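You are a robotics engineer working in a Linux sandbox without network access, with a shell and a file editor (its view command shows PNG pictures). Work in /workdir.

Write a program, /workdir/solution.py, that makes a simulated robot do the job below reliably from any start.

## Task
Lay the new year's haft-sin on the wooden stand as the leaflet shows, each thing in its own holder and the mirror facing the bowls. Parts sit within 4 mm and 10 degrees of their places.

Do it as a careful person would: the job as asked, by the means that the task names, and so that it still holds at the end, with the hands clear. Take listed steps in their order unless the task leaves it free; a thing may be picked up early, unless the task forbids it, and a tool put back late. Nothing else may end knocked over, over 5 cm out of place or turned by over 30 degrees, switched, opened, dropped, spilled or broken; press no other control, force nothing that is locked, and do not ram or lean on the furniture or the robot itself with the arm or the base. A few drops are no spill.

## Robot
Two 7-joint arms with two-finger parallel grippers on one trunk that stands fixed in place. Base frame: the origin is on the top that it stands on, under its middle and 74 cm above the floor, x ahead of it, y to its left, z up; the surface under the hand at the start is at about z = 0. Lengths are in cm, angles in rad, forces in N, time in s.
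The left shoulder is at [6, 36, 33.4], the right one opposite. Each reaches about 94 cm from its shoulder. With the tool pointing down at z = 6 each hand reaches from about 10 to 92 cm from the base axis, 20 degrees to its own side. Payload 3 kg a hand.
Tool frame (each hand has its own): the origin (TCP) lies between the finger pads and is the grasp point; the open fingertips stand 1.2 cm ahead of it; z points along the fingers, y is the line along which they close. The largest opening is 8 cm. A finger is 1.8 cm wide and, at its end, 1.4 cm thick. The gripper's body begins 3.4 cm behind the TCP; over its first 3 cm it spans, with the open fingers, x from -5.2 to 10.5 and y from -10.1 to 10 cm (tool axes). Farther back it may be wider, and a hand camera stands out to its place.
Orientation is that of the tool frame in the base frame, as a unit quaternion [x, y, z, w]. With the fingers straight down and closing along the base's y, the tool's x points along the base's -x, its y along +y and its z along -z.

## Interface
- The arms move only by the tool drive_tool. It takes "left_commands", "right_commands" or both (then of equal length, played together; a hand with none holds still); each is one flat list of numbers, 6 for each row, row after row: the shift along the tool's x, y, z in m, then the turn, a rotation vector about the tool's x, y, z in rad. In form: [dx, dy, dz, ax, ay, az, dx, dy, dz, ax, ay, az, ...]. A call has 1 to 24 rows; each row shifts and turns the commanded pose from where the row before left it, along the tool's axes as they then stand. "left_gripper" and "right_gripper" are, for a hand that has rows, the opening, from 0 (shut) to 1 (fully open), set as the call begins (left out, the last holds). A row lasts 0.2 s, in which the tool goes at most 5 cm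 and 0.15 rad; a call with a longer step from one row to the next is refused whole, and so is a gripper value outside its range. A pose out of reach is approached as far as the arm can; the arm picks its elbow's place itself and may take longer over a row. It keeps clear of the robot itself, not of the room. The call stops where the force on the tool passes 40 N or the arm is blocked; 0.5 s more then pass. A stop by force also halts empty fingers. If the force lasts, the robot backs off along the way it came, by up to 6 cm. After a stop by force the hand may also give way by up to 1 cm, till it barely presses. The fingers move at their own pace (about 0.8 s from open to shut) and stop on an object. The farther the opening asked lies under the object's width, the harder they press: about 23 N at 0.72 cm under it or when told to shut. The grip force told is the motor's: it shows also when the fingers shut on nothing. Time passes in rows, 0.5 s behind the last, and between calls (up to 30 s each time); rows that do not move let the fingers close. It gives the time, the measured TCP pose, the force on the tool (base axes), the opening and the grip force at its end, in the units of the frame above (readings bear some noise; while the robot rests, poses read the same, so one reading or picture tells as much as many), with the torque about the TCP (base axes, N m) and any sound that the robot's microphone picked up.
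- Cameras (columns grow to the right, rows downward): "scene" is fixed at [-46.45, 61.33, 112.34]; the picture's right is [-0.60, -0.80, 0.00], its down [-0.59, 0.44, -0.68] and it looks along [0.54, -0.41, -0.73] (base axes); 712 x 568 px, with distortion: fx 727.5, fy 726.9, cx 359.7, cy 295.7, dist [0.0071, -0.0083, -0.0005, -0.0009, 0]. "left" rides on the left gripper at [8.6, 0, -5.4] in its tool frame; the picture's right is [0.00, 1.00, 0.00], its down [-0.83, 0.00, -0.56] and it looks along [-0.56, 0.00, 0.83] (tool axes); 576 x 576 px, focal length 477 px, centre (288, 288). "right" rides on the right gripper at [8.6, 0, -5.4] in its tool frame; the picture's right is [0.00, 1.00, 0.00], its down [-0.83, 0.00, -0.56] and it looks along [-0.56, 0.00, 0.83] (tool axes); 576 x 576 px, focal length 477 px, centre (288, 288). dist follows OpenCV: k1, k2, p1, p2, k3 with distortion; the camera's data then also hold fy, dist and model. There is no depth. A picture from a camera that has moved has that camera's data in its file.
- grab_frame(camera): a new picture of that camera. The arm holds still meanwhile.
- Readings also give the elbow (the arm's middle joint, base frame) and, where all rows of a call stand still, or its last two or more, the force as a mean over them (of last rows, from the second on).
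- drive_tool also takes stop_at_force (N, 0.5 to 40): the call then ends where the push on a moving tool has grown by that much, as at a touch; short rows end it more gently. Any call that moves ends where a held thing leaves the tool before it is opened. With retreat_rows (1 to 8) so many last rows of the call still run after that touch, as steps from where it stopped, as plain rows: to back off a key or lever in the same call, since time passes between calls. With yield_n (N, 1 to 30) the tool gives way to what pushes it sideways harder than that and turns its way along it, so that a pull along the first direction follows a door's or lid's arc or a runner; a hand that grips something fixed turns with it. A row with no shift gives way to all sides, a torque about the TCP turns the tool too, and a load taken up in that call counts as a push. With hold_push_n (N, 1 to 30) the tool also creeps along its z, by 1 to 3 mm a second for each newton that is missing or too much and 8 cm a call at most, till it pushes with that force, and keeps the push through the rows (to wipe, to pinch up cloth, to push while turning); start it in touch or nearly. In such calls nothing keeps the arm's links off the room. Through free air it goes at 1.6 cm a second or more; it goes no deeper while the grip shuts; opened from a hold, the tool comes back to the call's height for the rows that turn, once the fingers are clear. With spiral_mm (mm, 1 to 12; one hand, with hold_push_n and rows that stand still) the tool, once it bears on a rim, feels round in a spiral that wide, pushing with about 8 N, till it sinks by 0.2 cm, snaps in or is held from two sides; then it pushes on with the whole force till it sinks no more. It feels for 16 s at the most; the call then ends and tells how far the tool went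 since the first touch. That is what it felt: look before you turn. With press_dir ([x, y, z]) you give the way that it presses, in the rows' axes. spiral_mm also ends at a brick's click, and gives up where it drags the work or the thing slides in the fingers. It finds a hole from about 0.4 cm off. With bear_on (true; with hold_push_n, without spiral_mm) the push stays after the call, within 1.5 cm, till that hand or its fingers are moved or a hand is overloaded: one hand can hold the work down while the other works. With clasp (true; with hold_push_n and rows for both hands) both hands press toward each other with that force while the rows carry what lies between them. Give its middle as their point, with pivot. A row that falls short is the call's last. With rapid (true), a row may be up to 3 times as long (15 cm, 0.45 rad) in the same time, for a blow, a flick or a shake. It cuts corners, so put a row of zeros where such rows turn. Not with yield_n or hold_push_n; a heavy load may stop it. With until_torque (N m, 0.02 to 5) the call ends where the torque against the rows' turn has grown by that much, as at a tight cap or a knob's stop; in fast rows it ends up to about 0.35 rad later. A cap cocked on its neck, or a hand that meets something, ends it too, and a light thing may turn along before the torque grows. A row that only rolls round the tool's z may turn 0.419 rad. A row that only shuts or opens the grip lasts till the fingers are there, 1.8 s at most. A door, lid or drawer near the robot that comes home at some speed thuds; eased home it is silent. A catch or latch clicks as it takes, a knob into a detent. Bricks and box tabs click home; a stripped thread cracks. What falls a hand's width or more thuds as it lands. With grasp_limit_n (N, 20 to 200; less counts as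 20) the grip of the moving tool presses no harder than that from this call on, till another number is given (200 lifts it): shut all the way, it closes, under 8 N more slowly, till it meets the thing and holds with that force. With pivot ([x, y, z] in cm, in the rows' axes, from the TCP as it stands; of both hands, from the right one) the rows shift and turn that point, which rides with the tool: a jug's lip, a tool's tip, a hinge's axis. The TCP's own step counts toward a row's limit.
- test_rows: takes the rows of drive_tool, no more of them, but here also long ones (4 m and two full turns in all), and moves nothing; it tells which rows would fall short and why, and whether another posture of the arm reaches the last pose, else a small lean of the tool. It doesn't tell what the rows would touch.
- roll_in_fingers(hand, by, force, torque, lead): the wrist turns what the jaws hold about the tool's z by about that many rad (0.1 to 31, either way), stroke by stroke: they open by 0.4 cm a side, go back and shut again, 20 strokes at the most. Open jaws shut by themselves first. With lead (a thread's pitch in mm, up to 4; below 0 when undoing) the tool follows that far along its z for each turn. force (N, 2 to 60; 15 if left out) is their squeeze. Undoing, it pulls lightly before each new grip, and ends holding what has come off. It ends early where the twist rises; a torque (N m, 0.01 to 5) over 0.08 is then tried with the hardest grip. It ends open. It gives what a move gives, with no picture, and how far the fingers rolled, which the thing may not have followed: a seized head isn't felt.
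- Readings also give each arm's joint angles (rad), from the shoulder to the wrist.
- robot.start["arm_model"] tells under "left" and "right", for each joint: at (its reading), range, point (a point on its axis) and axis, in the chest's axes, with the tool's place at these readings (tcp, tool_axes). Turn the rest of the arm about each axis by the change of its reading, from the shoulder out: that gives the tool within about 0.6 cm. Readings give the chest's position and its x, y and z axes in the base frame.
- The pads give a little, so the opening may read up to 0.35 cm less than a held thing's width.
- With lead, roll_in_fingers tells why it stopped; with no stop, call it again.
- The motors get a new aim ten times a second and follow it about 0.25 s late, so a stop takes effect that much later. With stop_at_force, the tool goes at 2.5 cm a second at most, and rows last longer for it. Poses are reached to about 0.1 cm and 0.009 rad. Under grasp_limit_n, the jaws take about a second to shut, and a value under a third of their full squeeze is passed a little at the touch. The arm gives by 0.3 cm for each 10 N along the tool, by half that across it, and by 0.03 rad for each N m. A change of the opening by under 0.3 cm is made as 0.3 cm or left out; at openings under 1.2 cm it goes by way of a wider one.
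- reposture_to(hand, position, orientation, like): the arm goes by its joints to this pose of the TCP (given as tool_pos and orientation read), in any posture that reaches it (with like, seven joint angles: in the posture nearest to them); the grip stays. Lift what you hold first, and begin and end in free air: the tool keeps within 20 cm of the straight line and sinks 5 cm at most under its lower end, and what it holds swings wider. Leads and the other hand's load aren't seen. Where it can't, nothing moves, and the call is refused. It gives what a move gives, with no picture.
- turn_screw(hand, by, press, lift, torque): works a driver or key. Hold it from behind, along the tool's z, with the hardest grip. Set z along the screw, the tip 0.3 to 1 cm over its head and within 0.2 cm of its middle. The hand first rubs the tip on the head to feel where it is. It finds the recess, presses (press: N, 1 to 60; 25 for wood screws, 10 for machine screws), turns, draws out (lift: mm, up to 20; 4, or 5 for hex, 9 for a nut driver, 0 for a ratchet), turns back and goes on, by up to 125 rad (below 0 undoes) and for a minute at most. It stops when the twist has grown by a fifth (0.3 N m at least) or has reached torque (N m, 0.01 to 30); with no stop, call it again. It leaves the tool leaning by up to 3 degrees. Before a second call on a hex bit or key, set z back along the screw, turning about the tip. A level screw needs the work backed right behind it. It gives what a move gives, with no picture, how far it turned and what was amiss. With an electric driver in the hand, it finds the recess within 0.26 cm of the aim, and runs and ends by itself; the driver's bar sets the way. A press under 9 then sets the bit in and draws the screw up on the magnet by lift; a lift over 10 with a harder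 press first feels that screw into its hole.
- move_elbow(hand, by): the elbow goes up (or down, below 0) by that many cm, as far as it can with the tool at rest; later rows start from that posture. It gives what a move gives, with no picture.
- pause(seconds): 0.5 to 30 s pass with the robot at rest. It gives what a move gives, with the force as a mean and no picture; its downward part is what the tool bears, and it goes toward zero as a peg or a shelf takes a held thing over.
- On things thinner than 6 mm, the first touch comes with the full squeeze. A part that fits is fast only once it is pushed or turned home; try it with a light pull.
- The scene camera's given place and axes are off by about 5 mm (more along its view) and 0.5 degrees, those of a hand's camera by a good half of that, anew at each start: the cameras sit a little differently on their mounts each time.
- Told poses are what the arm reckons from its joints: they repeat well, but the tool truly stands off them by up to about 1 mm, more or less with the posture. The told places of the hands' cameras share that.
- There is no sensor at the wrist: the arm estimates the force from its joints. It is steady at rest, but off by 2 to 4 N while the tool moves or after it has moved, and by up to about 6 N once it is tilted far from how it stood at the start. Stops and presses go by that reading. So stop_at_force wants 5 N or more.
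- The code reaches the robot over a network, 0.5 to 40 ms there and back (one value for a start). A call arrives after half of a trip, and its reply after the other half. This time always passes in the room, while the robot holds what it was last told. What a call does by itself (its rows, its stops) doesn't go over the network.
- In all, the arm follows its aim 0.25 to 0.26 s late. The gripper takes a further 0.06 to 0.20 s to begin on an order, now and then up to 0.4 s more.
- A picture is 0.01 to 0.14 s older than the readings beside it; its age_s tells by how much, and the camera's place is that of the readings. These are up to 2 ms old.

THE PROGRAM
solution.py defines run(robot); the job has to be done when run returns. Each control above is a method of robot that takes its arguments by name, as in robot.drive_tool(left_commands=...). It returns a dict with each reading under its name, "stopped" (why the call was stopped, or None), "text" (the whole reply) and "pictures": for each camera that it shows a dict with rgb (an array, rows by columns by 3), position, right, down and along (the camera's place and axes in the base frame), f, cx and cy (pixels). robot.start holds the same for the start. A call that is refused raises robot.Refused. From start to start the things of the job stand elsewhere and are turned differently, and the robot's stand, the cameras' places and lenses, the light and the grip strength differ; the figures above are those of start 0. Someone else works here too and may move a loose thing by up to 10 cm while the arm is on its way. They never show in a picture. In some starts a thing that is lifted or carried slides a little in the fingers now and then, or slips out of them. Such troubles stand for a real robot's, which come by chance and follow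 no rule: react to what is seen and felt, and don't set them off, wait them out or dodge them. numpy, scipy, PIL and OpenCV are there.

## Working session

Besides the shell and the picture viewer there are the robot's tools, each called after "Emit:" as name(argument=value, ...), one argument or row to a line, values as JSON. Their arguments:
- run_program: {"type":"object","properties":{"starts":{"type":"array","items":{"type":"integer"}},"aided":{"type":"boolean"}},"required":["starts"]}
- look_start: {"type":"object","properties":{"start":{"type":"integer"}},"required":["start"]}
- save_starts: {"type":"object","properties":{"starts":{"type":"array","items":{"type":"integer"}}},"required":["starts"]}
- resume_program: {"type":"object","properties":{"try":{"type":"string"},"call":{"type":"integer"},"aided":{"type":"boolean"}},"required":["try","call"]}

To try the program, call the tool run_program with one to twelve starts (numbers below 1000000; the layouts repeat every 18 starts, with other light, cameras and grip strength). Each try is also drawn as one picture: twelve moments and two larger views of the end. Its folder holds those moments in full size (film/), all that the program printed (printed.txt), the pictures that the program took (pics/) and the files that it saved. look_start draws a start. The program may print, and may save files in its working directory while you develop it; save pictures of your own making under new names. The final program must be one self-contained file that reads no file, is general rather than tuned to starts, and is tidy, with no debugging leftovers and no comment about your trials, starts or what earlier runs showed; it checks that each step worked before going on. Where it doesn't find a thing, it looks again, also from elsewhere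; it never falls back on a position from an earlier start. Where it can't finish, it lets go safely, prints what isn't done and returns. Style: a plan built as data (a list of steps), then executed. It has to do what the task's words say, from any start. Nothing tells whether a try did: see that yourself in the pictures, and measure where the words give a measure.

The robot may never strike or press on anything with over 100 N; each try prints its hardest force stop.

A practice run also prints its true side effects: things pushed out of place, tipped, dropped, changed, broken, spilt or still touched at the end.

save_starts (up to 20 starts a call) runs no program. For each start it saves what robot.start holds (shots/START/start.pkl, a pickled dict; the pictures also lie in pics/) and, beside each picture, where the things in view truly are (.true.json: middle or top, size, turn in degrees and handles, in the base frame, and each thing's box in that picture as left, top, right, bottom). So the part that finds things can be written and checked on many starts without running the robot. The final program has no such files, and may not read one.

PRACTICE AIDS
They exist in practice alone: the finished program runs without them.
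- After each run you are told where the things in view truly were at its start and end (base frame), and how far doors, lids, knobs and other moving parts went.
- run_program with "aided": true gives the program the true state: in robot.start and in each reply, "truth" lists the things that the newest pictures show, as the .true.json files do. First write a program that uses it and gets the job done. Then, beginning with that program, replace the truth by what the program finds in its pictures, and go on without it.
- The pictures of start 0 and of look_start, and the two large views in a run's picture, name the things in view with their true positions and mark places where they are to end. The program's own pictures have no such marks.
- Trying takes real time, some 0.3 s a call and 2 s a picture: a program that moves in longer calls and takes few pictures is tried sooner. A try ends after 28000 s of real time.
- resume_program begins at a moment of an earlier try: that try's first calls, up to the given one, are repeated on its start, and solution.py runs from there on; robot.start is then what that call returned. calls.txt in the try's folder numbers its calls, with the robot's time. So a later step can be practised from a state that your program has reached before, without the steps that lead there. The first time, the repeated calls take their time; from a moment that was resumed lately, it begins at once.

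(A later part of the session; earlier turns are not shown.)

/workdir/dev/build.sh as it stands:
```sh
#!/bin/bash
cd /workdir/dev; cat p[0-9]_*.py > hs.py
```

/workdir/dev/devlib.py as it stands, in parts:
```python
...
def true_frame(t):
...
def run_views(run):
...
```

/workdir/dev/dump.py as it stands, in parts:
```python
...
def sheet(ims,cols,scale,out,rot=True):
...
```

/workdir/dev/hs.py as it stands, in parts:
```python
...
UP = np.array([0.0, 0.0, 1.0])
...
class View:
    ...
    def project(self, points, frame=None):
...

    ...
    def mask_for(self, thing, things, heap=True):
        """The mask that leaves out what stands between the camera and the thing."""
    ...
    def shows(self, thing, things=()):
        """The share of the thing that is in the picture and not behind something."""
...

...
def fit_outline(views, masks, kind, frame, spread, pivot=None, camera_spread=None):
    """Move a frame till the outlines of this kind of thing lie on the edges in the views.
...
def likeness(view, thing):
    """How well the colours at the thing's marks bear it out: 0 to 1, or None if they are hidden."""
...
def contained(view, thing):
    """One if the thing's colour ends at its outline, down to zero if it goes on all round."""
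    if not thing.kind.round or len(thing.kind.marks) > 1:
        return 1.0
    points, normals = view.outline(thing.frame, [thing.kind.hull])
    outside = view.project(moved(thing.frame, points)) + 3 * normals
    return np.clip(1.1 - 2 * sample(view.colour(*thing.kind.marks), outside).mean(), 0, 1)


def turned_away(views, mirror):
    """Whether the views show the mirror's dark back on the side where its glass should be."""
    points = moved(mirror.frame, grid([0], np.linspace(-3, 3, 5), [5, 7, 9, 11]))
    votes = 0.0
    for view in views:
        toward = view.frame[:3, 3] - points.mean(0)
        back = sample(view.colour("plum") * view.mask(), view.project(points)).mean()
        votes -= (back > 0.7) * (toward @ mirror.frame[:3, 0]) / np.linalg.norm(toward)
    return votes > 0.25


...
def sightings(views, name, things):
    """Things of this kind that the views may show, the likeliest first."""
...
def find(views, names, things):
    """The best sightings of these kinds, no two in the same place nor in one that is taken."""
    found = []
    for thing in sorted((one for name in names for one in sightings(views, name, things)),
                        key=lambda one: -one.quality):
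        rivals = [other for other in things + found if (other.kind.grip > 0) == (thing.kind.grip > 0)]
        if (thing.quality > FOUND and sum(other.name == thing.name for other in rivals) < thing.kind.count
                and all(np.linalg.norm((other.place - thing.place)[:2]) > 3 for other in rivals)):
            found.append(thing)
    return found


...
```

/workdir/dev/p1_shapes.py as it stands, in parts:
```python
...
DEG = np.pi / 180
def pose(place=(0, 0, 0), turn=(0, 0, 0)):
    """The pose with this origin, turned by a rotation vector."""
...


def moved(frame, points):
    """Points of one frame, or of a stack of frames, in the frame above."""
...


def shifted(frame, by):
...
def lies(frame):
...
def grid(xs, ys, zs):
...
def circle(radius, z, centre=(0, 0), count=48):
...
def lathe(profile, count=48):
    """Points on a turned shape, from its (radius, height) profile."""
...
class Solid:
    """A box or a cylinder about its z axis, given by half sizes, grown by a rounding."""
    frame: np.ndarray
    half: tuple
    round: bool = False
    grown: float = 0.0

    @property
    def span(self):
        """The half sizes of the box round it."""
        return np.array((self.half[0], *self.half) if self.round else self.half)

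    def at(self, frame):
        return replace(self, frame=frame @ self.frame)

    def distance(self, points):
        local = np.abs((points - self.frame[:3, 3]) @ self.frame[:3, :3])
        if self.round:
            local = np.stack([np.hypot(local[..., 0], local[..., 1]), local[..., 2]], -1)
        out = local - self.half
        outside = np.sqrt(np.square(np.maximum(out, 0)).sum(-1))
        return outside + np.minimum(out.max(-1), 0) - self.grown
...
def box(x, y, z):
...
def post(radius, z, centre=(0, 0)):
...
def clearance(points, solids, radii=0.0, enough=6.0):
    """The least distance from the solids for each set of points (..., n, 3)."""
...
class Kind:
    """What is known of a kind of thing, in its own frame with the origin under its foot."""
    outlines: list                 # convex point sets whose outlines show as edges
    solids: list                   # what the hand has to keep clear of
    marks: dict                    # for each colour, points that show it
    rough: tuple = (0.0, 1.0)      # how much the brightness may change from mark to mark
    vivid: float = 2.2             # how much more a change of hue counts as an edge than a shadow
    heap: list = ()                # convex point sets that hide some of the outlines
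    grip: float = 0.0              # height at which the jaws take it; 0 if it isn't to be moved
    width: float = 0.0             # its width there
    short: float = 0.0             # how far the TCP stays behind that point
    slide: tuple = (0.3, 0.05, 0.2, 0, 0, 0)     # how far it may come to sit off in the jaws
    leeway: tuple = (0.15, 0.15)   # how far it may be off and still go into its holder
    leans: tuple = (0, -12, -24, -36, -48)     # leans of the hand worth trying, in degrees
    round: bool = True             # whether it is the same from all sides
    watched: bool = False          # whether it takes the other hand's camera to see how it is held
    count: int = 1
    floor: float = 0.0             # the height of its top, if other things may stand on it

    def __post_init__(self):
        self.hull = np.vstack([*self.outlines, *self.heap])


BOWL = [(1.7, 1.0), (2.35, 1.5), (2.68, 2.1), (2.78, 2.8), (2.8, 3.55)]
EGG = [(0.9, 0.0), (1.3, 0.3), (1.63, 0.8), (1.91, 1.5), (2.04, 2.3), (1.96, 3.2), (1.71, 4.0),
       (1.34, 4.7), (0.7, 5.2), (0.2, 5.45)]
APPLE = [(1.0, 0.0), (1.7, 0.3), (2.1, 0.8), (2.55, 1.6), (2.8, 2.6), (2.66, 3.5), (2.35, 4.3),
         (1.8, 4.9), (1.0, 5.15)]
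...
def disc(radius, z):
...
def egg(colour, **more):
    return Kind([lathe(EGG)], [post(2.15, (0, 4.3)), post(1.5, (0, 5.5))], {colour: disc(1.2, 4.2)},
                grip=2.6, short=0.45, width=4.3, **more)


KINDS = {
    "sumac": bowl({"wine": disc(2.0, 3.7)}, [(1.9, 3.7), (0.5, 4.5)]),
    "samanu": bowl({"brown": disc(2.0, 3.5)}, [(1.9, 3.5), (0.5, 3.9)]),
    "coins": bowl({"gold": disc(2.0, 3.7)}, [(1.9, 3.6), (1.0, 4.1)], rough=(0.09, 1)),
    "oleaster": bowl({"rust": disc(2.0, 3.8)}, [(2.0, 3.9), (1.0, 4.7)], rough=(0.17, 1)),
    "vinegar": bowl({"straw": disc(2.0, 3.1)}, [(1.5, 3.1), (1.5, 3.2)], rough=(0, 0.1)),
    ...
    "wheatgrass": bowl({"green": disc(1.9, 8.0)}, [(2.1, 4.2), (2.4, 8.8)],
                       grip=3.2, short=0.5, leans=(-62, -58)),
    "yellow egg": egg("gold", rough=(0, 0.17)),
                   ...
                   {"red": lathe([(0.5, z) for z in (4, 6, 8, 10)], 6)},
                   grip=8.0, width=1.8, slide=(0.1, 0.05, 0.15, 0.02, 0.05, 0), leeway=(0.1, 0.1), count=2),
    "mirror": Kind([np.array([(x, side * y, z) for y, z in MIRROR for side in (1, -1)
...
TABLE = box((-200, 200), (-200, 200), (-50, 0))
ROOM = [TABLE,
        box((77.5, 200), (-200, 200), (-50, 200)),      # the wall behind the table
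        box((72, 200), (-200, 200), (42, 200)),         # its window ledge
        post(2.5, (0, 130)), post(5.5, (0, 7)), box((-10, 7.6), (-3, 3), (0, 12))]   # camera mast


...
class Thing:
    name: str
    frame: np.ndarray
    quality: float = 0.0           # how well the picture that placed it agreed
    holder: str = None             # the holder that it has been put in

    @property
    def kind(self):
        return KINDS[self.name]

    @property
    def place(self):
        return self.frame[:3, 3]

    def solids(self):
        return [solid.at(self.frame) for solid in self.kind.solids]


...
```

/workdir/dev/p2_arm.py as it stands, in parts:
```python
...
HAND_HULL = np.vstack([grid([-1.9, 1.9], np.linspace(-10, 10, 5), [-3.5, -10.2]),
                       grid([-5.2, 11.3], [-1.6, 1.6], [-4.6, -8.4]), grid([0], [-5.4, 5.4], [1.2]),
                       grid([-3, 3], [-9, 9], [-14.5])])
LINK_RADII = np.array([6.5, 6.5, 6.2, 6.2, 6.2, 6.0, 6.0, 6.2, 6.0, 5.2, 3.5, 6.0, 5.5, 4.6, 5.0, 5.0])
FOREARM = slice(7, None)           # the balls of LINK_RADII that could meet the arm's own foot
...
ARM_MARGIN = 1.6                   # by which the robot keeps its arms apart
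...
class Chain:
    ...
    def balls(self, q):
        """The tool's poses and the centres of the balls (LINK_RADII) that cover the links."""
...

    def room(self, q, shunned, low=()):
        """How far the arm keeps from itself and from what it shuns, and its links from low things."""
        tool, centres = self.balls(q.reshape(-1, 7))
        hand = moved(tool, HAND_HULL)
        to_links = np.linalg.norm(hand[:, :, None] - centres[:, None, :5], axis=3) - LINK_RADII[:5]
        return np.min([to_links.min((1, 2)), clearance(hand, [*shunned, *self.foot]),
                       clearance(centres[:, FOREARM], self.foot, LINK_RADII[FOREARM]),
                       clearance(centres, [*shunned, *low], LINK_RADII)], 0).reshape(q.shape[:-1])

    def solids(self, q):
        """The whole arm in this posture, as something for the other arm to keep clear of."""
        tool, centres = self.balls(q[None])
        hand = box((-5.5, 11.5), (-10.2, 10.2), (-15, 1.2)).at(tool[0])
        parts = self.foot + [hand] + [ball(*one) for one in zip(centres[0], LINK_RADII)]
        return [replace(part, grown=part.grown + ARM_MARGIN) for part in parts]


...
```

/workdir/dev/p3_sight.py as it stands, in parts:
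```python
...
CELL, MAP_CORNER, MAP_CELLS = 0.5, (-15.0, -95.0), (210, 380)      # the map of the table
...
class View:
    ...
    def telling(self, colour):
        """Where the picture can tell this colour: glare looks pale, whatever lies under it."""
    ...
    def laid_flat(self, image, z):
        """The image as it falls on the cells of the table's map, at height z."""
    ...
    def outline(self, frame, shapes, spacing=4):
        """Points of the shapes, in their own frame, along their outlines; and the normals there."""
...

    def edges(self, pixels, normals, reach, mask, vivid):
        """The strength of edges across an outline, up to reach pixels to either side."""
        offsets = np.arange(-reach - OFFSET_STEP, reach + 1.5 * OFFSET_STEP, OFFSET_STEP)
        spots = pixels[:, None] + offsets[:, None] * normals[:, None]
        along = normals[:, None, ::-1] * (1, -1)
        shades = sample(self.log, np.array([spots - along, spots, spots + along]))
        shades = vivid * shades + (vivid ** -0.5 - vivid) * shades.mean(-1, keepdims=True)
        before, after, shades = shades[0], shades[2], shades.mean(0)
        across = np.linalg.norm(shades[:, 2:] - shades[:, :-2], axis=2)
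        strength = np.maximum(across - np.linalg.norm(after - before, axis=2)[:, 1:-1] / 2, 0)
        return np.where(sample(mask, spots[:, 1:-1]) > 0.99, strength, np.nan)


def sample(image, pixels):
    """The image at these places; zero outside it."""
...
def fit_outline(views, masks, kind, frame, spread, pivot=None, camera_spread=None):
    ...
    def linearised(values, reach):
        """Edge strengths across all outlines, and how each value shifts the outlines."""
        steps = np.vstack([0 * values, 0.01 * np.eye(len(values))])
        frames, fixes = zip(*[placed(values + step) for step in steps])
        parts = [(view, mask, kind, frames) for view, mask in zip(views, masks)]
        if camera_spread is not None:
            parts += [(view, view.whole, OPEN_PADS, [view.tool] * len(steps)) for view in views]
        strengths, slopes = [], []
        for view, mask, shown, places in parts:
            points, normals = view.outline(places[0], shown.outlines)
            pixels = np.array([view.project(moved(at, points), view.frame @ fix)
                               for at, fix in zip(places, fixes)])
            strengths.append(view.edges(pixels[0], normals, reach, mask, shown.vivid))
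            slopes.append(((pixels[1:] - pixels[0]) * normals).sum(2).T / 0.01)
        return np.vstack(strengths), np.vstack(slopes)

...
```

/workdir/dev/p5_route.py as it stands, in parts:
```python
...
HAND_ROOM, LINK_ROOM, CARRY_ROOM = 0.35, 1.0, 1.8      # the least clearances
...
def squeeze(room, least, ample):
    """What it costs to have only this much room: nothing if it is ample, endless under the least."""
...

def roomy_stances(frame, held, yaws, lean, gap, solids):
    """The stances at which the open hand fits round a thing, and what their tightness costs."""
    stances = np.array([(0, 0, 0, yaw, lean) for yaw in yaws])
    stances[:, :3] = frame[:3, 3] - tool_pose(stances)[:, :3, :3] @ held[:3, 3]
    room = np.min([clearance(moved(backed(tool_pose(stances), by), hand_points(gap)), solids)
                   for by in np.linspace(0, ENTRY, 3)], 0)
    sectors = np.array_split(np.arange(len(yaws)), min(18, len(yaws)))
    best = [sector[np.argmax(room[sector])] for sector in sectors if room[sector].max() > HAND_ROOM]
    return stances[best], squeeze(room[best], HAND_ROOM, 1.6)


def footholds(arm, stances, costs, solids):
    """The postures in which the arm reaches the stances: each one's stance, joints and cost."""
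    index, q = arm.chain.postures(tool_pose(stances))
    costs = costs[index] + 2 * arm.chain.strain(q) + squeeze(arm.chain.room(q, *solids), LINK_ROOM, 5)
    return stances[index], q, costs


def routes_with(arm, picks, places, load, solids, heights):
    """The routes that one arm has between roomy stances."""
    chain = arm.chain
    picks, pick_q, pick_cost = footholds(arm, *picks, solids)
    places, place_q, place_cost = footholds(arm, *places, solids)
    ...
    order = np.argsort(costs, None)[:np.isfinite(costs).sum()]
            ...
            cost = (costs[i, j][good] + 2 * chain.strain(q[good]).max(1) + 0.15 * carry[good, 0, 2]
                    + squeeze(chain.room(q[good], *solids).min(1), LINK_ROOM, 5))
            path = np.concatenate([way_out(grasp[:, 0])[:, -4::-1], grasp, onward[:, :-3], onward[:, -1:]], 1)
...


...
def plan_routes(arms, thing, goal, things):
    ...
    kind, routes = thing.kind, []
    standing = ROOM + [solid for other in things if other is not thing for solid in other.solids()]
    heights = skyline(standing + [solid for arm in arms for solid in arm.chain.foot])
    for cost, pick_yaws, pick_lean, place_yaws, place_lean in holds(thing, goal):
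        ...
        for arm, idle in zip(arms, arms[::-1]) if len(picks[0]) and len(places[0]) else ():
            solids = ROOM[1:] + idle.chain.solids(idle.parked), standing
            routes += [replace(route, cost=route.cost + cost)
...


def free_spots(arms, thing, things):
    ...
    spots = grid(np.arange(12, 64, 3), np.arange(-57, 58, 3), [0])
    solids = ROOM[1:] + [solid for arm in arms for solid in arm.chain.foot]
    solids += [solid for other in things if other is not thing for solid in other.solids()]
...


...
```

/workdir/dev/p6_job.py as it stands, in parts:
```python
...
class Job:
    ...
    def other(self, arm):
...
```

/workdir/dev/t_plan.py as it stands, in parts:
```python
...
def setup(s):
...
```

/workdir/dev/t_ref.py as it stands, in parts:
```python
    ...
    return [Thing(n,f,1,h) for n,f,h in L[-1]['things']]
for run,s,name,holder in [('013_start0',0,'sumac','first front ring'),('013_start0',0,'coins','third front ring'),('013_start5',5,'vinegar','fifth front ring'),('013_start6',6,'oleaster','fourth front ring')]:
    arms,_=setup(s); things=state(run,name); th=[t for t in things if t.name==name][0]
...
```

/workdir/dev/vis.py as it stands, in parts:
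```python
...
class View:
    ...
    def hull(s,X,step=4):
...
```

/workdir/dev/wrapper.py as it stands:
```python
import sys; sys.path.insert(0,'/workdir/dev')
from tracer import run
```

View /workdir/runs/017_start13/cam.png

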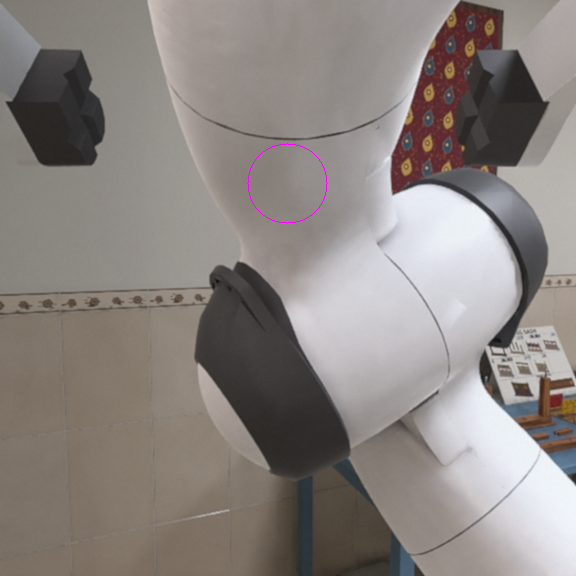

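```bash
cd /workdir/dev; cp wrapper.py ../solution.py; python3 - <<'E'
s=open('p1_shapes.py').read()
s=s.replace('''        box((72, 200), (-200, 200), (42, 200)),         # its window ledge
        post(2.5, (0, 130)), post(5.5, (0, 7)), box((-10, 7.6), (-3, 3), (0, 12))]   # camera mast
''','''        box((72, 200), (-200, 200), (42, 200))]         # its window ledge
MAST = [post(2.5, (0, 130)), post(5.5, (0, 7)), box((-10, 7.6), (-3, 3), (0, 12))]
''')
s=s.replace("leans: tuple = (0, -12, -24, -36, -48) ","leans: tuple = (0, -12, -24, -36, -48, 24) ")
open('p1_shapes.py','w').write(s)
s=open('p2_arm.py').read()
a=s.index("    def room(self, q, shunned"); b=s.index("    def solids(self, q):")
s=s[:a]+'''    def room(self, q, parts, solids, low=()):
        """How far the arm keeps from itself and the robot's other parts, and how far from solids.

        Only the links, not the hand, have to keep clear of what is low.
        """
        tool, centres = self.balls(q.reshape(-1, 7))
        hand = moved(tool, HAND_HULL)
        to_links = np.linalg.norm(hand[:, :, None] - centres[:, None, :5], axis=3) - LINK_RADII[:5]
        own = np.min([to_links.min((1, 2)), clearance(hand, self.foot) - ARM_MARGIN,
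                      clearance(centres[:, FOREARM], self.foot, LINK_RADII[FOREARM]),
                      clearance(hand, parts), clearance(centres, parts, LINK_RADII)], 0)
        world = np.minimum(clearance(hand, solids), clearance(centres, [*solids, *low], LINK_RADII))
        return own.reshape(q.shape[:-1]), world.reshape(q.shape[:-1])

'''+s[b:]
s=s.replace("clearance(hand, self.foot) - ARM_MARGIN","clearance(hand, self.foot, ARM_MARGIN)")
open('p2_arm.py','w').write(s)
s=open('p5_route.py').read()
s=s.replace('''def roomy_stances(''','''def crowding(own, world):
    """What an arm's tight room costs; the robot guards its own parts, so there it may be tried."""
    return squeeze(own, -1.0, 5) + 6 * np.maximum(0, LINK_ROOM - own) + squeeze(world, LINK_ROOM, 5)


def roomy_stances(''')
s=s.replace("squeeze(arm.chain.room(q, *solids), LINK_ROOM, 5)","crowding(*arm.chain.room(q, *solids))")
s=s.replace("squeeze(chain.room(q[good], *solids).min(1), LINK_ROOM, 5))","crowding(*chain.room(q[good], *solids)).max(1))")
s=s.replace("solids = ROOM[1:] + idle.chain.solids(idle.parked), standing","solids = MAST + idle.chain.solids(idle.parked), ROOM[1:], low")
s=s.replace('''    standing = ROOM + [solid for other in things if other is not thing for solid in other.solids()]
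''','''    low = [TABLE] + [solid for other in things if other is not thing for solid in other.solids()]
    standing = ROOM[1:] + MAST + low
''')
s=s.replace("    solids = ROOM[1:] + [solid for arm in arms","    solids = ROOM[1:] + MAST + [solid for arm in arms")
s=s.replace("ROOM[1:]","WALL")
open('p5_route.py','w').write(s)
s=open('p1_shapes.py').read()
s=s.replace('''ROOM = [TABLE,
        box((77.5''','''WALL = [box((77.5''')
open('p1_shapes.py','w').write(s)
E
./build.sh; python3 - <<'E'
from t_plan import *
arms,_=setup(0)
for p in ([-0.75,-0.45,0,2.0,0,1.6,-0.75],[-1.57,-0.2,0,2.1,0,1.2,-0.75],[-1.3,-0.2,0,2.1,0,1.2,-0.75],[-1.57,-0.1,0,2.2,0,1.0,-0.75],[-2.0,-0.1,0,2.0,0,1.1,-0.75]):
    t,c=arms[0].chain.balls(np.array([p])); print(p,t[0,:3,3],t[0,:3,2],c[0,12],c[0,5])
E
```

```text
[-0.75, -0.45, 0, 2.0, 0, 1.6, -0.75] [35.65 63.63 53.71] [-0.01 -0.01 -1.  ] [29.35 57.75 74.49] [-2.37 35.72 65.44]
[-1.57, -0.2, 0, 2.1, 0, 1.2, -0.75] [ 6.04 86.46 41.08] [-0.    0.04 -1.  ] [ 6.04 76.82 61.4 ] [ 0.5  37.81 66.01]
[-1.3, -0.2, 0, 2.1, 0, 1.2, -0.75] [19.49 84.62 41.08] [ 0.01  0.04 -1.  ] [16.92 75.33 61.4 ] [ 1.18 39.21 66.01]
[-1.57, -0.1, 0, 2.2, 0, 1.0, -0.75] [ 6.04 88.01 33.08] [-0.    0.04 -1.  ] [ 6.04 78.37 53.4 ] [ 0.5  41.06 65.66]
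[-2.0, -0.1, 0, 2.0, 0, 1.1, -0.75] [-17.18  86.63  41.8 ] [-0.06  0.13 -0.99] [-12.33  76.07  61.06] [-1.11 38.31 65.66]
```

```bash
cd /workdir/dev; export OMP_NUM_THREADS=1 OPENBLAS_NUM_THREADS=1; (python3 t_park.py "[[-0.75,-0.45,0,2.0,0,1.6,-0.75],[-1.5,-0.35,0,2.1,0,1.4,-0.75]]" > o1.txt 2>&1 &) ; python3 - <<'E'
from devlib import *
V=run_views('013_start3')
th=Thing('wheatgrass',pose((67.7,48,0)))
for i,v in enumerate(V[:16]):
    if v.shows(th)>0: print(i,v.arm.side,round(v.shows(th),2),v.project(th.place+4*UP),likeness(v,th))
print([(t.name,t.place.round()) for t in V[16].things])
print([(t.place,t.quality) for t in sightings(V[:16],'wheatgrass',V[16].things)])
sheet([V[i].rgb.astype('u1')[::-1,::-1] for i in range(4)],4,.7,'a.png')
E
```

```text
0 left 0.14 [540.25 430.99] None
3 left 1.0 [232.12 424.77] 1.0
[('stand', array([33., 20.,  0.])), ('leaflet', array([55., -9.,  0.])), ('rack', array([41., 53.,  0.])), ('egg rest', array([ 43., -12.,   0.])), ('mirror', array([42., 53.,  1.])), ('sumac', array([ 19., -24.,   0.])), ('vinegar', array([16., 17.,  0.])), ('garlic', array([ 42., -24.,   0.])), ('yellow egg', array([49., -9.,  0.])), ('blue egg', array([23., -7.,  0.])), ('apple', array([15., 48.,  0.])), ('candle', array([41., 60.,  1.])), ('samanu', array([56., 26.,  0.])), ('oleaster', array([43., 72.,  0.])), ('candle', array([38., 47.,  1.])), ('coins', array([13.,  3.,  0.]))]
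[(array([67.61, 47.93,  0.  ]), np.float64(0.38668098818474766)), (array([64. , 48.5,  0. ]), np.float64(0.0))]
```

View /workdir/dev/a.png

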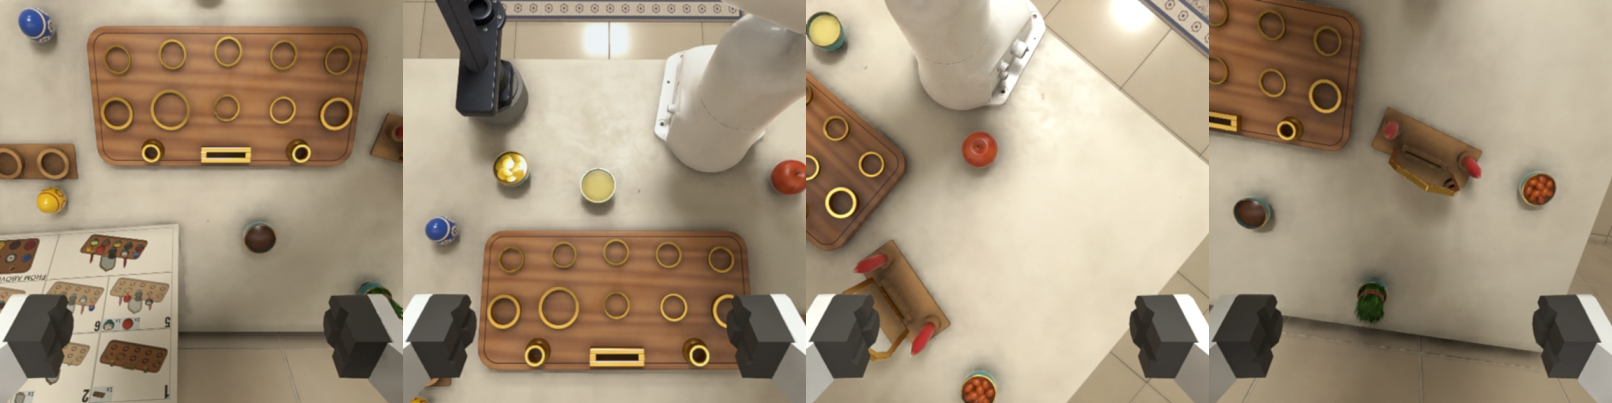

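```bash
cd /workdir/dev; python3 - <<'E'
from devlib import *
for r in ('013_start3','013_start0','013_start5','013_start6','014','011'):
  V=run_views(r); out=[]
  for v in V[:16]:
    for t in v.truth:
        if 'wheat' in t['name']:
            th=Thing('wheatgrass',true_frame(t))
            if v.shows(th)>.9:
                f=fit_outline([v],[v.mask_for(th,V[16].things[:4])],th.kind,th.frame,(1,1,0,0,0,0)); s=replace(th,frame=f.frame)
                out.append('l%.1f a%.2f s%.2f c%.1f e%.1f'%(likeness(v,s) or 0,f.agreed,f.seen,contained(v,s),np.linalg.norm(s.place-th.place)))
  print(r,' | '.join(out))
E
sleep 420; cat o1.txt
```

```text
013_start3 l1.0 a0.44 s0.53 c1.0 e0.1
013_start0 l1.0 a0.63 s0.40 c1.0 e0.4 | l1.0 a0.68 s0.51 c1.0 e0.4 | l1.0 a0.77 s0.60 c1.0 e0.1 | l1.0 a0.69 s0.59 c1.0 e0.2 | l1.0 a0.65 s0.52 c1.0 e0.4
013_start5 l1.0 a0.60 s0.56 c1.0 e0.3 | l1.0 a0.71 s0.51 c1.0 e0.3 | l0.9 a0.67 s0.36 c1.0 e0.3 | l1.0 a0.67 s0.40 c1.0 e0.2
013_start6 l1.0 a0.65 s0.42 c1.0 e0.1 | l1.0 a0.43 s0.18 c1.0 e0.3
014 l1.0 a0.84 s0.55 c1.0 e0.3 | l1.0 a0.60 s0.37 c1.0 e0.4 | l1.0 a0.81 s0.55 c1.0 e0.3 | l1.0 a0.85 s0.37 c1.0 e0.7
011 l1.0 a0.45 s0.16 c1.0 e0.8 | l1.0 a0.58 s0.49 c1.0 e1.0
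[-0.75, -0.45, 0, 2.0, 0, 1.6, -0.75] 394s mean cost 7.01 0:suma(16,-23)>(54,15)14s 1:appl(25,40)>(57,9)6s 1:coin(15,-51)>(54,-9)12s 2:garl(6,-23)>(12,12)11s 3:appl(15,48)>(30,-33)13s 9:yell(3,-22)**FAIL144s 11:coin(23,-48)>(30,12)4s 13:olea(25,36)>(57,15)7s 15:coin(17,-46)>(12,-12)15s
```

```bash
cd /workdir/dev; cat o1.txt | tail -1; python3 - <<'E'
s=open('p1_shapes.py').read()
s=s.replace('''    heap: list = ()                # convex point sets that hide some of the outlines
''','''    crisp: float = 0.7             # the share of its outline that a good picture shows as an edge
    heap: list = ()                # convex point sets that hide some of the outlines
    bands: list = ()               # edges that are painted round it
    falls: tuple = ()              # the tilts, in degrees, at which it may lie after a fall
''')
s=s.replace('''        self.hull = np.vstack([*self.outlines, *self.heap])
''','''        self.hull = np.vstack([*self.outlines, *self.heap])
        self.middle = self.hull[:, 2].max() / 2 * UP
        self.stout = self.width > 4
''')
s=s.replace('''    return Kind([lathe(EGG)], [post(2.15, (0, 4.3)), post(1.5, (0, 5.5))], {colour: disc(1.2, 4.2)},
                grip=2.6, short=0.45, width=4.3, **more)''','''    return Kind([lathe(EGG)], [post(2.15, (0, 4.3)), post(1.5, (0, 5.5))], {colour: disc(1.0, 4.5)},
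                bands=[circle(*band) for band in EGG_BANDS], falls=(50, 99), grip=2.6, short=0.45,
                width=4.3, slide=(0.3, 0.05, 0.2, 0.03, 0.06, 0), **more)''')
s=s.replace('''APPLE = [''','''EGG_BANDS = [(1.77, 1.15), (1.86, 1.37), (1.76, 3.87), (1.65, 4.13)]
APPLE = [''')
s=s.replace("grip=3.2, short=0.5, leans=(-62, -58))","crisp=0.5, grip=3.2, short=0.5, leans=(-62, -58))")
s=s.replace("grip=8.0, width=1.8, slide","falls=(90,), grip=8.0, width=1.8, slide")
s=s.replace('''    quality: float = 0.0           # how well the picture that placed it agreed
    holder: str = None             # the holder that it has been put in
''','''    quality: float = 0.0           # how well the pictures that placed it bear it out, 0 to 1
    agreed: float = 0.0            # the share of its outline that lay on edges there
    holder: str = None             # the holder that it has been put in
''')
s=s.replace('''    def solids(self):
        return [solid.at(self.frame) for solid in self.kind.solids]
''','''    @property
    def middle(self):
        return self.place + self.frame[:3, :3] @ self.kind.middle

    def solids(self):
        return [solid.at(self.frame) for solid in self.kind.solids]
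''')
open('p1_shapes.py','w').write(s)

s=open('p3_sight.py').read()
s=s.replace('''    def edges(self, pixels''','''    def contours(self, frame, kind):
        """The outlines of a kind of thing, and those parts of its bands that face the camera."""
        points, normals = self.outline(frame, kind.outlines)
        if not kind.bands:
            return points, normals
        painted, across = self.outline(frame, kind.bands)
        outward = (painted - kind.middle) * (1, 1, 0.7)
        toward = (self.frame[:3, 3] - frame[:3, 3]) @ frame[:3, :3] - painted
        facing = (outward * toward).sum(1) > 0.3 * np.prod(np.linalg.norm([outward, toward], axis=2), 0)
        return np.vstack([points, painted[facing]]), np.vstack([normals, across[facing]])

    def edges(self, pixels''')
s=s.replace("points, normals = view.outline(places[0], shown.outlines)","points, normals = view.contours(places[0], shown)")
open('p3_sight.py','w').write(s)
E
cat > p4_find.py <<'E'
# ------------------------------------------------------------------------------ finding things

FOUND = 0.4                        # the least quality of a sighting that counts


def likely_frames(views, masks, kind, count):
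    """The places on the table where the kind's colours match best."""
    shares = {}
    for colour, points in kind.marks.items():
        for z in np.unique(points[:, 2]):
            hits = 0
            for view, mask in zip(views, masks):
                known = mask * view.telling(colour)
                hits = hits + view.laid_flat(np.dstack([view.colour(colour) * known, known]), z)
            shares[colour, z] = (hits[..., 0] + 0.03) / (hits[..., 1] + 0.1)
    headings = [0.0] if kind.round else np.arange(-180, 180, 5) * DEG
    scores = np.ones((len(headings), *MAP_CELLS), np.float32)
    for score, yaw in zip(scores, headings):
        for colour, points in kind.marks.items():
            cells = np.rint(moved(pose(turn=(0, 0, yaw)), points)[:, :2] / CELL).astype(int)
            share = sum(np.roll(shares[colour, z], -cell, (0, 1)) for cell, z in zip(cells, points[:, 2]))
            score *= (share / len(points)) ** (1 / len(kind.marks))
    best = scores.max(0)
    standing_out = cv2.GaussianBlur(best, (0, 0), 1) - 0.6 * cv2.GaussianBlur(best, (0, 0), 4 / CELL)
    frames = []
    for _ in range(count):
        row, column = np.unravel_index(np.argmax(standing_out), MAP_CELLS)
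        if standing_out[row, column] < 0.15:
            break
        place = (MAP_CORNER[0] + row * CELL, MAP_CORNER[1] + column * CELL, 0)
        frames.append(pose(place, (0, 0, headings[np.argmax(scores[:, row, column])])))
        cv2.circle(standing_out, (int(column), int(row)), int(3 / CELL), 0, -1)
    return frames


def likeness(view, thing):
    """How well the colours at the thing's marks bear it out: 0 to 1, and 0 if they are hidden."""
    kind, shares = thing.kind, []
    for colour, points in kind.marks.items():
        pixels = view.project(moved(thing.frame, points))
        known = sample(view.mask() * view.telling(colour), pixels) > 0.99
        if known.mean() < 0.3:
            return 0.0
        shares.append(min(1.0, 1.2 * sample(view.colour(colour), pixels)[known].mean()))
    rough = np.abs(np.diff(sample(view.brightness, pixels)[known])).mean()
    unlike = max(0.0, kind.rough[0] - rough, rough - kind.rough[1])
    return np.prod(shares) ** (1 / len(shares)) / (1 + (unlike / 0.04) ** 2)


def measured(views, thing, things, spread, pivot=None):
    """The thing as its outline in the views places it."""
    masks = [view.mask_for(thing, things) for view in views]
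    fit = fit_outline(views, masks, thing.kind, thing.frame, spread, pivot)
    seen = replace(thing, frame=fit.frame, agreed=fit.agreed)
    seen.quality = (max(likeness(view, seen) for view in views)
                    * min(1.0, fit.agreed / thing.kind.crisp) * min(1.0, fit.seen / 0.35))
    return seen


def remeasured(views, thing, things, across):
    """The thing where it rests, if it is no farther than this from where it was thought to be."""
    if lies(thing.frame):
        return measured(views, thing, things, (across, across, 0.1, 0, 0.05, 0.2), axial(thing))
    swaying = {"mirror": (0, 0.07, 0.05), "candle": (0.02, 0.02, 0)}.get(thing.name, (0, 0, 0))
    return measured(views, thing, things, (across, across, 0, *swaying))


def axial(thing):
    """A level frame in the middle of a thing, with x the way that it is tilted."""
    return pose(thing.middle, np.arctan2(thing.frame[1, 2], thing.frame[0, 2]) * UP)


def contained(view, thing):
    """One if the thing's colour ends at its outline, down to zero if it goes on all round."""
    if not thing.kind.round or len(thing.kind.marks) > 1:
        return 1.0
    points, normals = view.outline(thing.frame, [thing.kind.hull])
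    outside = view.project(moved(thing.frame, points)) + 3 * normals
    return np.clip(1.1 - 2 * sample(view.colour(*thing.kind.marks), outside).mean(), 0, 1)


def turned_away(views, mirror):
    """Whether the views show the mirror's dark back on the side where its glass should be."""
    points = moved(mirror.frame, grid([0], np.linspace(-3, 3, 5), [5, 7, 9, 11]))
    votes = 0.0
    for view in views:
        toward = view.frame[:3, 3] - points.mean(0)
        back = sample(view.colour("plum") * view.mask(), view.project(points)).mean()
        votes -= (back > 0.7) * (toward @ mirror.frame[:3, 0]) / np.linalg.norm(toward)
    return votes > 0.25


def grounded(frame, things):
    """The frame, lifted onto what is there to stand on."""
    floors = [thing.kind.floor for thing in things
              if thing.solids()[0].distance(np.array([*frame[:2, 3], 0.3])) < 0]
    return shifted(frame, max(floors, default=0.0) * UP)


def hiding(views, things):
    """Masks for the views that leave out these things."""
    return [view.mask([moved(thing.frame, thing.kind.hull) for thing in things]) for view in views]


def sightings(views, name, things):
    """Upright things of this kind that the views may show."""
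    kind = KINDS[name]
    deceiving = [thing for thing in things if thing.name in ("leaflet", "mirror") and kind.round]
    found = []
    for frame in likely_frames(views, hiding(views, deceiving), kind, kind.count + 3):
        guess = Thing(name, grounded(frame, things) if kind.grip else frame)
        spread = (1, 1, 0, 0, 0, 0) if kind.round else (1.2, 1.2, 0, 0, 0, 4 * DEG)
        for view in sorted(views, key=lambda view: -likeness(view, guess))[:3]:
            if likeness(view, guess):
                seen = measured([view], guess, things, spread)
                seen.quality *= contained(view, seen) * view.shows(seen) ** 2 if kind.grip else 1
                found.append(seen)
    return found


def find(views, names, things):
    """The best sightings of these kinds, no two in the same place nor in one that is taken."""
    found = []
    seen = [thing for name in names if views for thing in sightings(views, name, things)]
    for thing in sorted(seen, key=lambda thing: -thing.quality):
        rivals = [other for other in things + found if (other.kind.grip > 0) == (thing.kind.grip > 0)]
        if (thing.quality > FOUND and sum(other.name == thing.name for other in rivals) < thing.kind.count
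                and all(np.linalg.norm((other.place - thing.place)[:2]) > 3 for other in rivals)):
            found.append(thing)
    return found


def fallen_guesses(views, name, things):
    """Poses in which a thing of this kind may lie where the views show its colour."""
    kind = KINDS[name]
    masks = hiding(views, [thing for thing in things if not thing.kind.floor])
    for fall in kind.falls:
        rest = pose(turn=(0, fall * DEG, 0)) @ pose(-kind.middle)
        rest = shifted(rest, -moved(rest, kind.hull)[:, 2].min() * UP)
        marks = {colour: np.round(moved(rest, points) / CELL) * CELL for colour, points in kind.marks.items()}
        turns = np.arange(0, 360, 45 if kind.stout else 180) * DEG
        for frame in likely_frames(views, masks, replace(kind, marks=marks, round=False), 2):
            for turn in turns:
                yield Thing(name, grounded(frame, things) @ pose(turn=turn * UP) @ rest)


def find_anyhow(views, name, things):
    """The best sighting of a thing of this kind, upright or fallen, in several views; or None."""
    found = []
    for guess in [*find(views, [name], things), *fallen_guesses(views, name, things)]:
        showing = [view for view in views if view.shows(guess, things) > 0.6]
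        if len(showing) > 1:
            for spread in (1.0, 1.0, 0.4, 0.15, 0.2, 0.3), (0.3, 0.3, 0.2, 0.05, 0.1, 0.1):
                pivot = axial(guess) if guess.kind.round else guess.frame
                guess = measured(showing, guess, things, spread if guess.kind.falls else spread[:3] + (0,) * 3, pivot)
            found.append(guess)
    return max((thing for thing in found if thing.quality > FOUND), key=lambda thing: thing.agreed, default=None)


E
```

```text
[-0.75, -0.45, 0, 2.0, 0, 1.6, -0.75] 394s mean cost 7.01 0:suma(16,-23)>(54,15)14s 1:appl(25,40)>(57,9)6s 1:coin(15,-51)>(54,-9)12s 2:garl(6,-23)>(12,12)11s 3:appl(15,48)>(30,-33)13s 9:yell(3,-22)**FAIL144s 11:coin(23,-48)>(30,12)4s 13:olea(25,36)>(57,15)7s 15:coin(17,-46)>(12,-12)15s
```

```bash
cd /workdir; ls dev; wc -l dev/p*.py; cat dev/o1.txt | tail -30
```

```text
__pycache__
a.png
b.png
ba1.npy
ba1.py
ba2.py
ba3.py
base.py
build.sh
devlib.py
dump.py
fx.pkl
fx_old.pkl
hs.py
kin.py
lay.pkl
leaf.py
m0.png
m1.png
m2.png
mont.py
o1.txt
o2.txt
p1_shapes.py
p2_arm.py
p3_sight.py
p4_find.py
p5_old.txt
p5_route.py
p6_job.py
p6_old.txt
rect.py
shapefit.py
sheet.py
sm.sh
t1.py
t_back.py
t_cal.py
t_cal2.py
t_col.py
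t_col2.py
t_comp.py
t_false.py
t_find.py
t_fing.py
t_leaf.py
t_links.py
t_pad.py
t_park.py
t_plan.py
t_ref.py
t_rim.py
t_shapes.py
t_show.py
t_why.py
tracer.py
vis.py
wrapper.py
  377 dev/p1_shapes.py
  265 dev/p2_arm.py
  230 dev/p3_sight.py
  159 dev/p4_find.py
  208 dev/p5_route.py
  403 dev/p6_job.py
 1642 total
[-0.75, -0.45, 0, 2.0, 0, 1.6, -0.75] 394s mean cost 7.01 0:suma(16,-23)>(54,15)14s 1:appl(25,40)>(57,9)6s 1:coin(15,-51)>(54,-9)12s 2:garl(6,-23)>(12,12)11s 3:appl(15,48)>(30,-33)13s 9:yell(3,-22)**FAIL144s 11:coin(23,-48)>(30,12)4s 13:olea(25,36)>(57,15)7s 15:coin(17,-46)>(12,-12)15s
[-1.5, -0.35, 0, 2.1, 0, 1.4, -0.75] 361s mean cost 6.88 0:coin(23,-37)>(54,15)5s 1:coin(15,-51)>(54,-9)10s 2:garl(6,-23)>(57,9)5s 3:appl(15,48)>(30,-33)14s 9:yell(3,-22)>vine(12,-18)135s 11:coin(23,-48)>(30,12)5s 13:olea(25,36)>(57,15)6s 15:coin(17,-46)>(12,-12)16s
```

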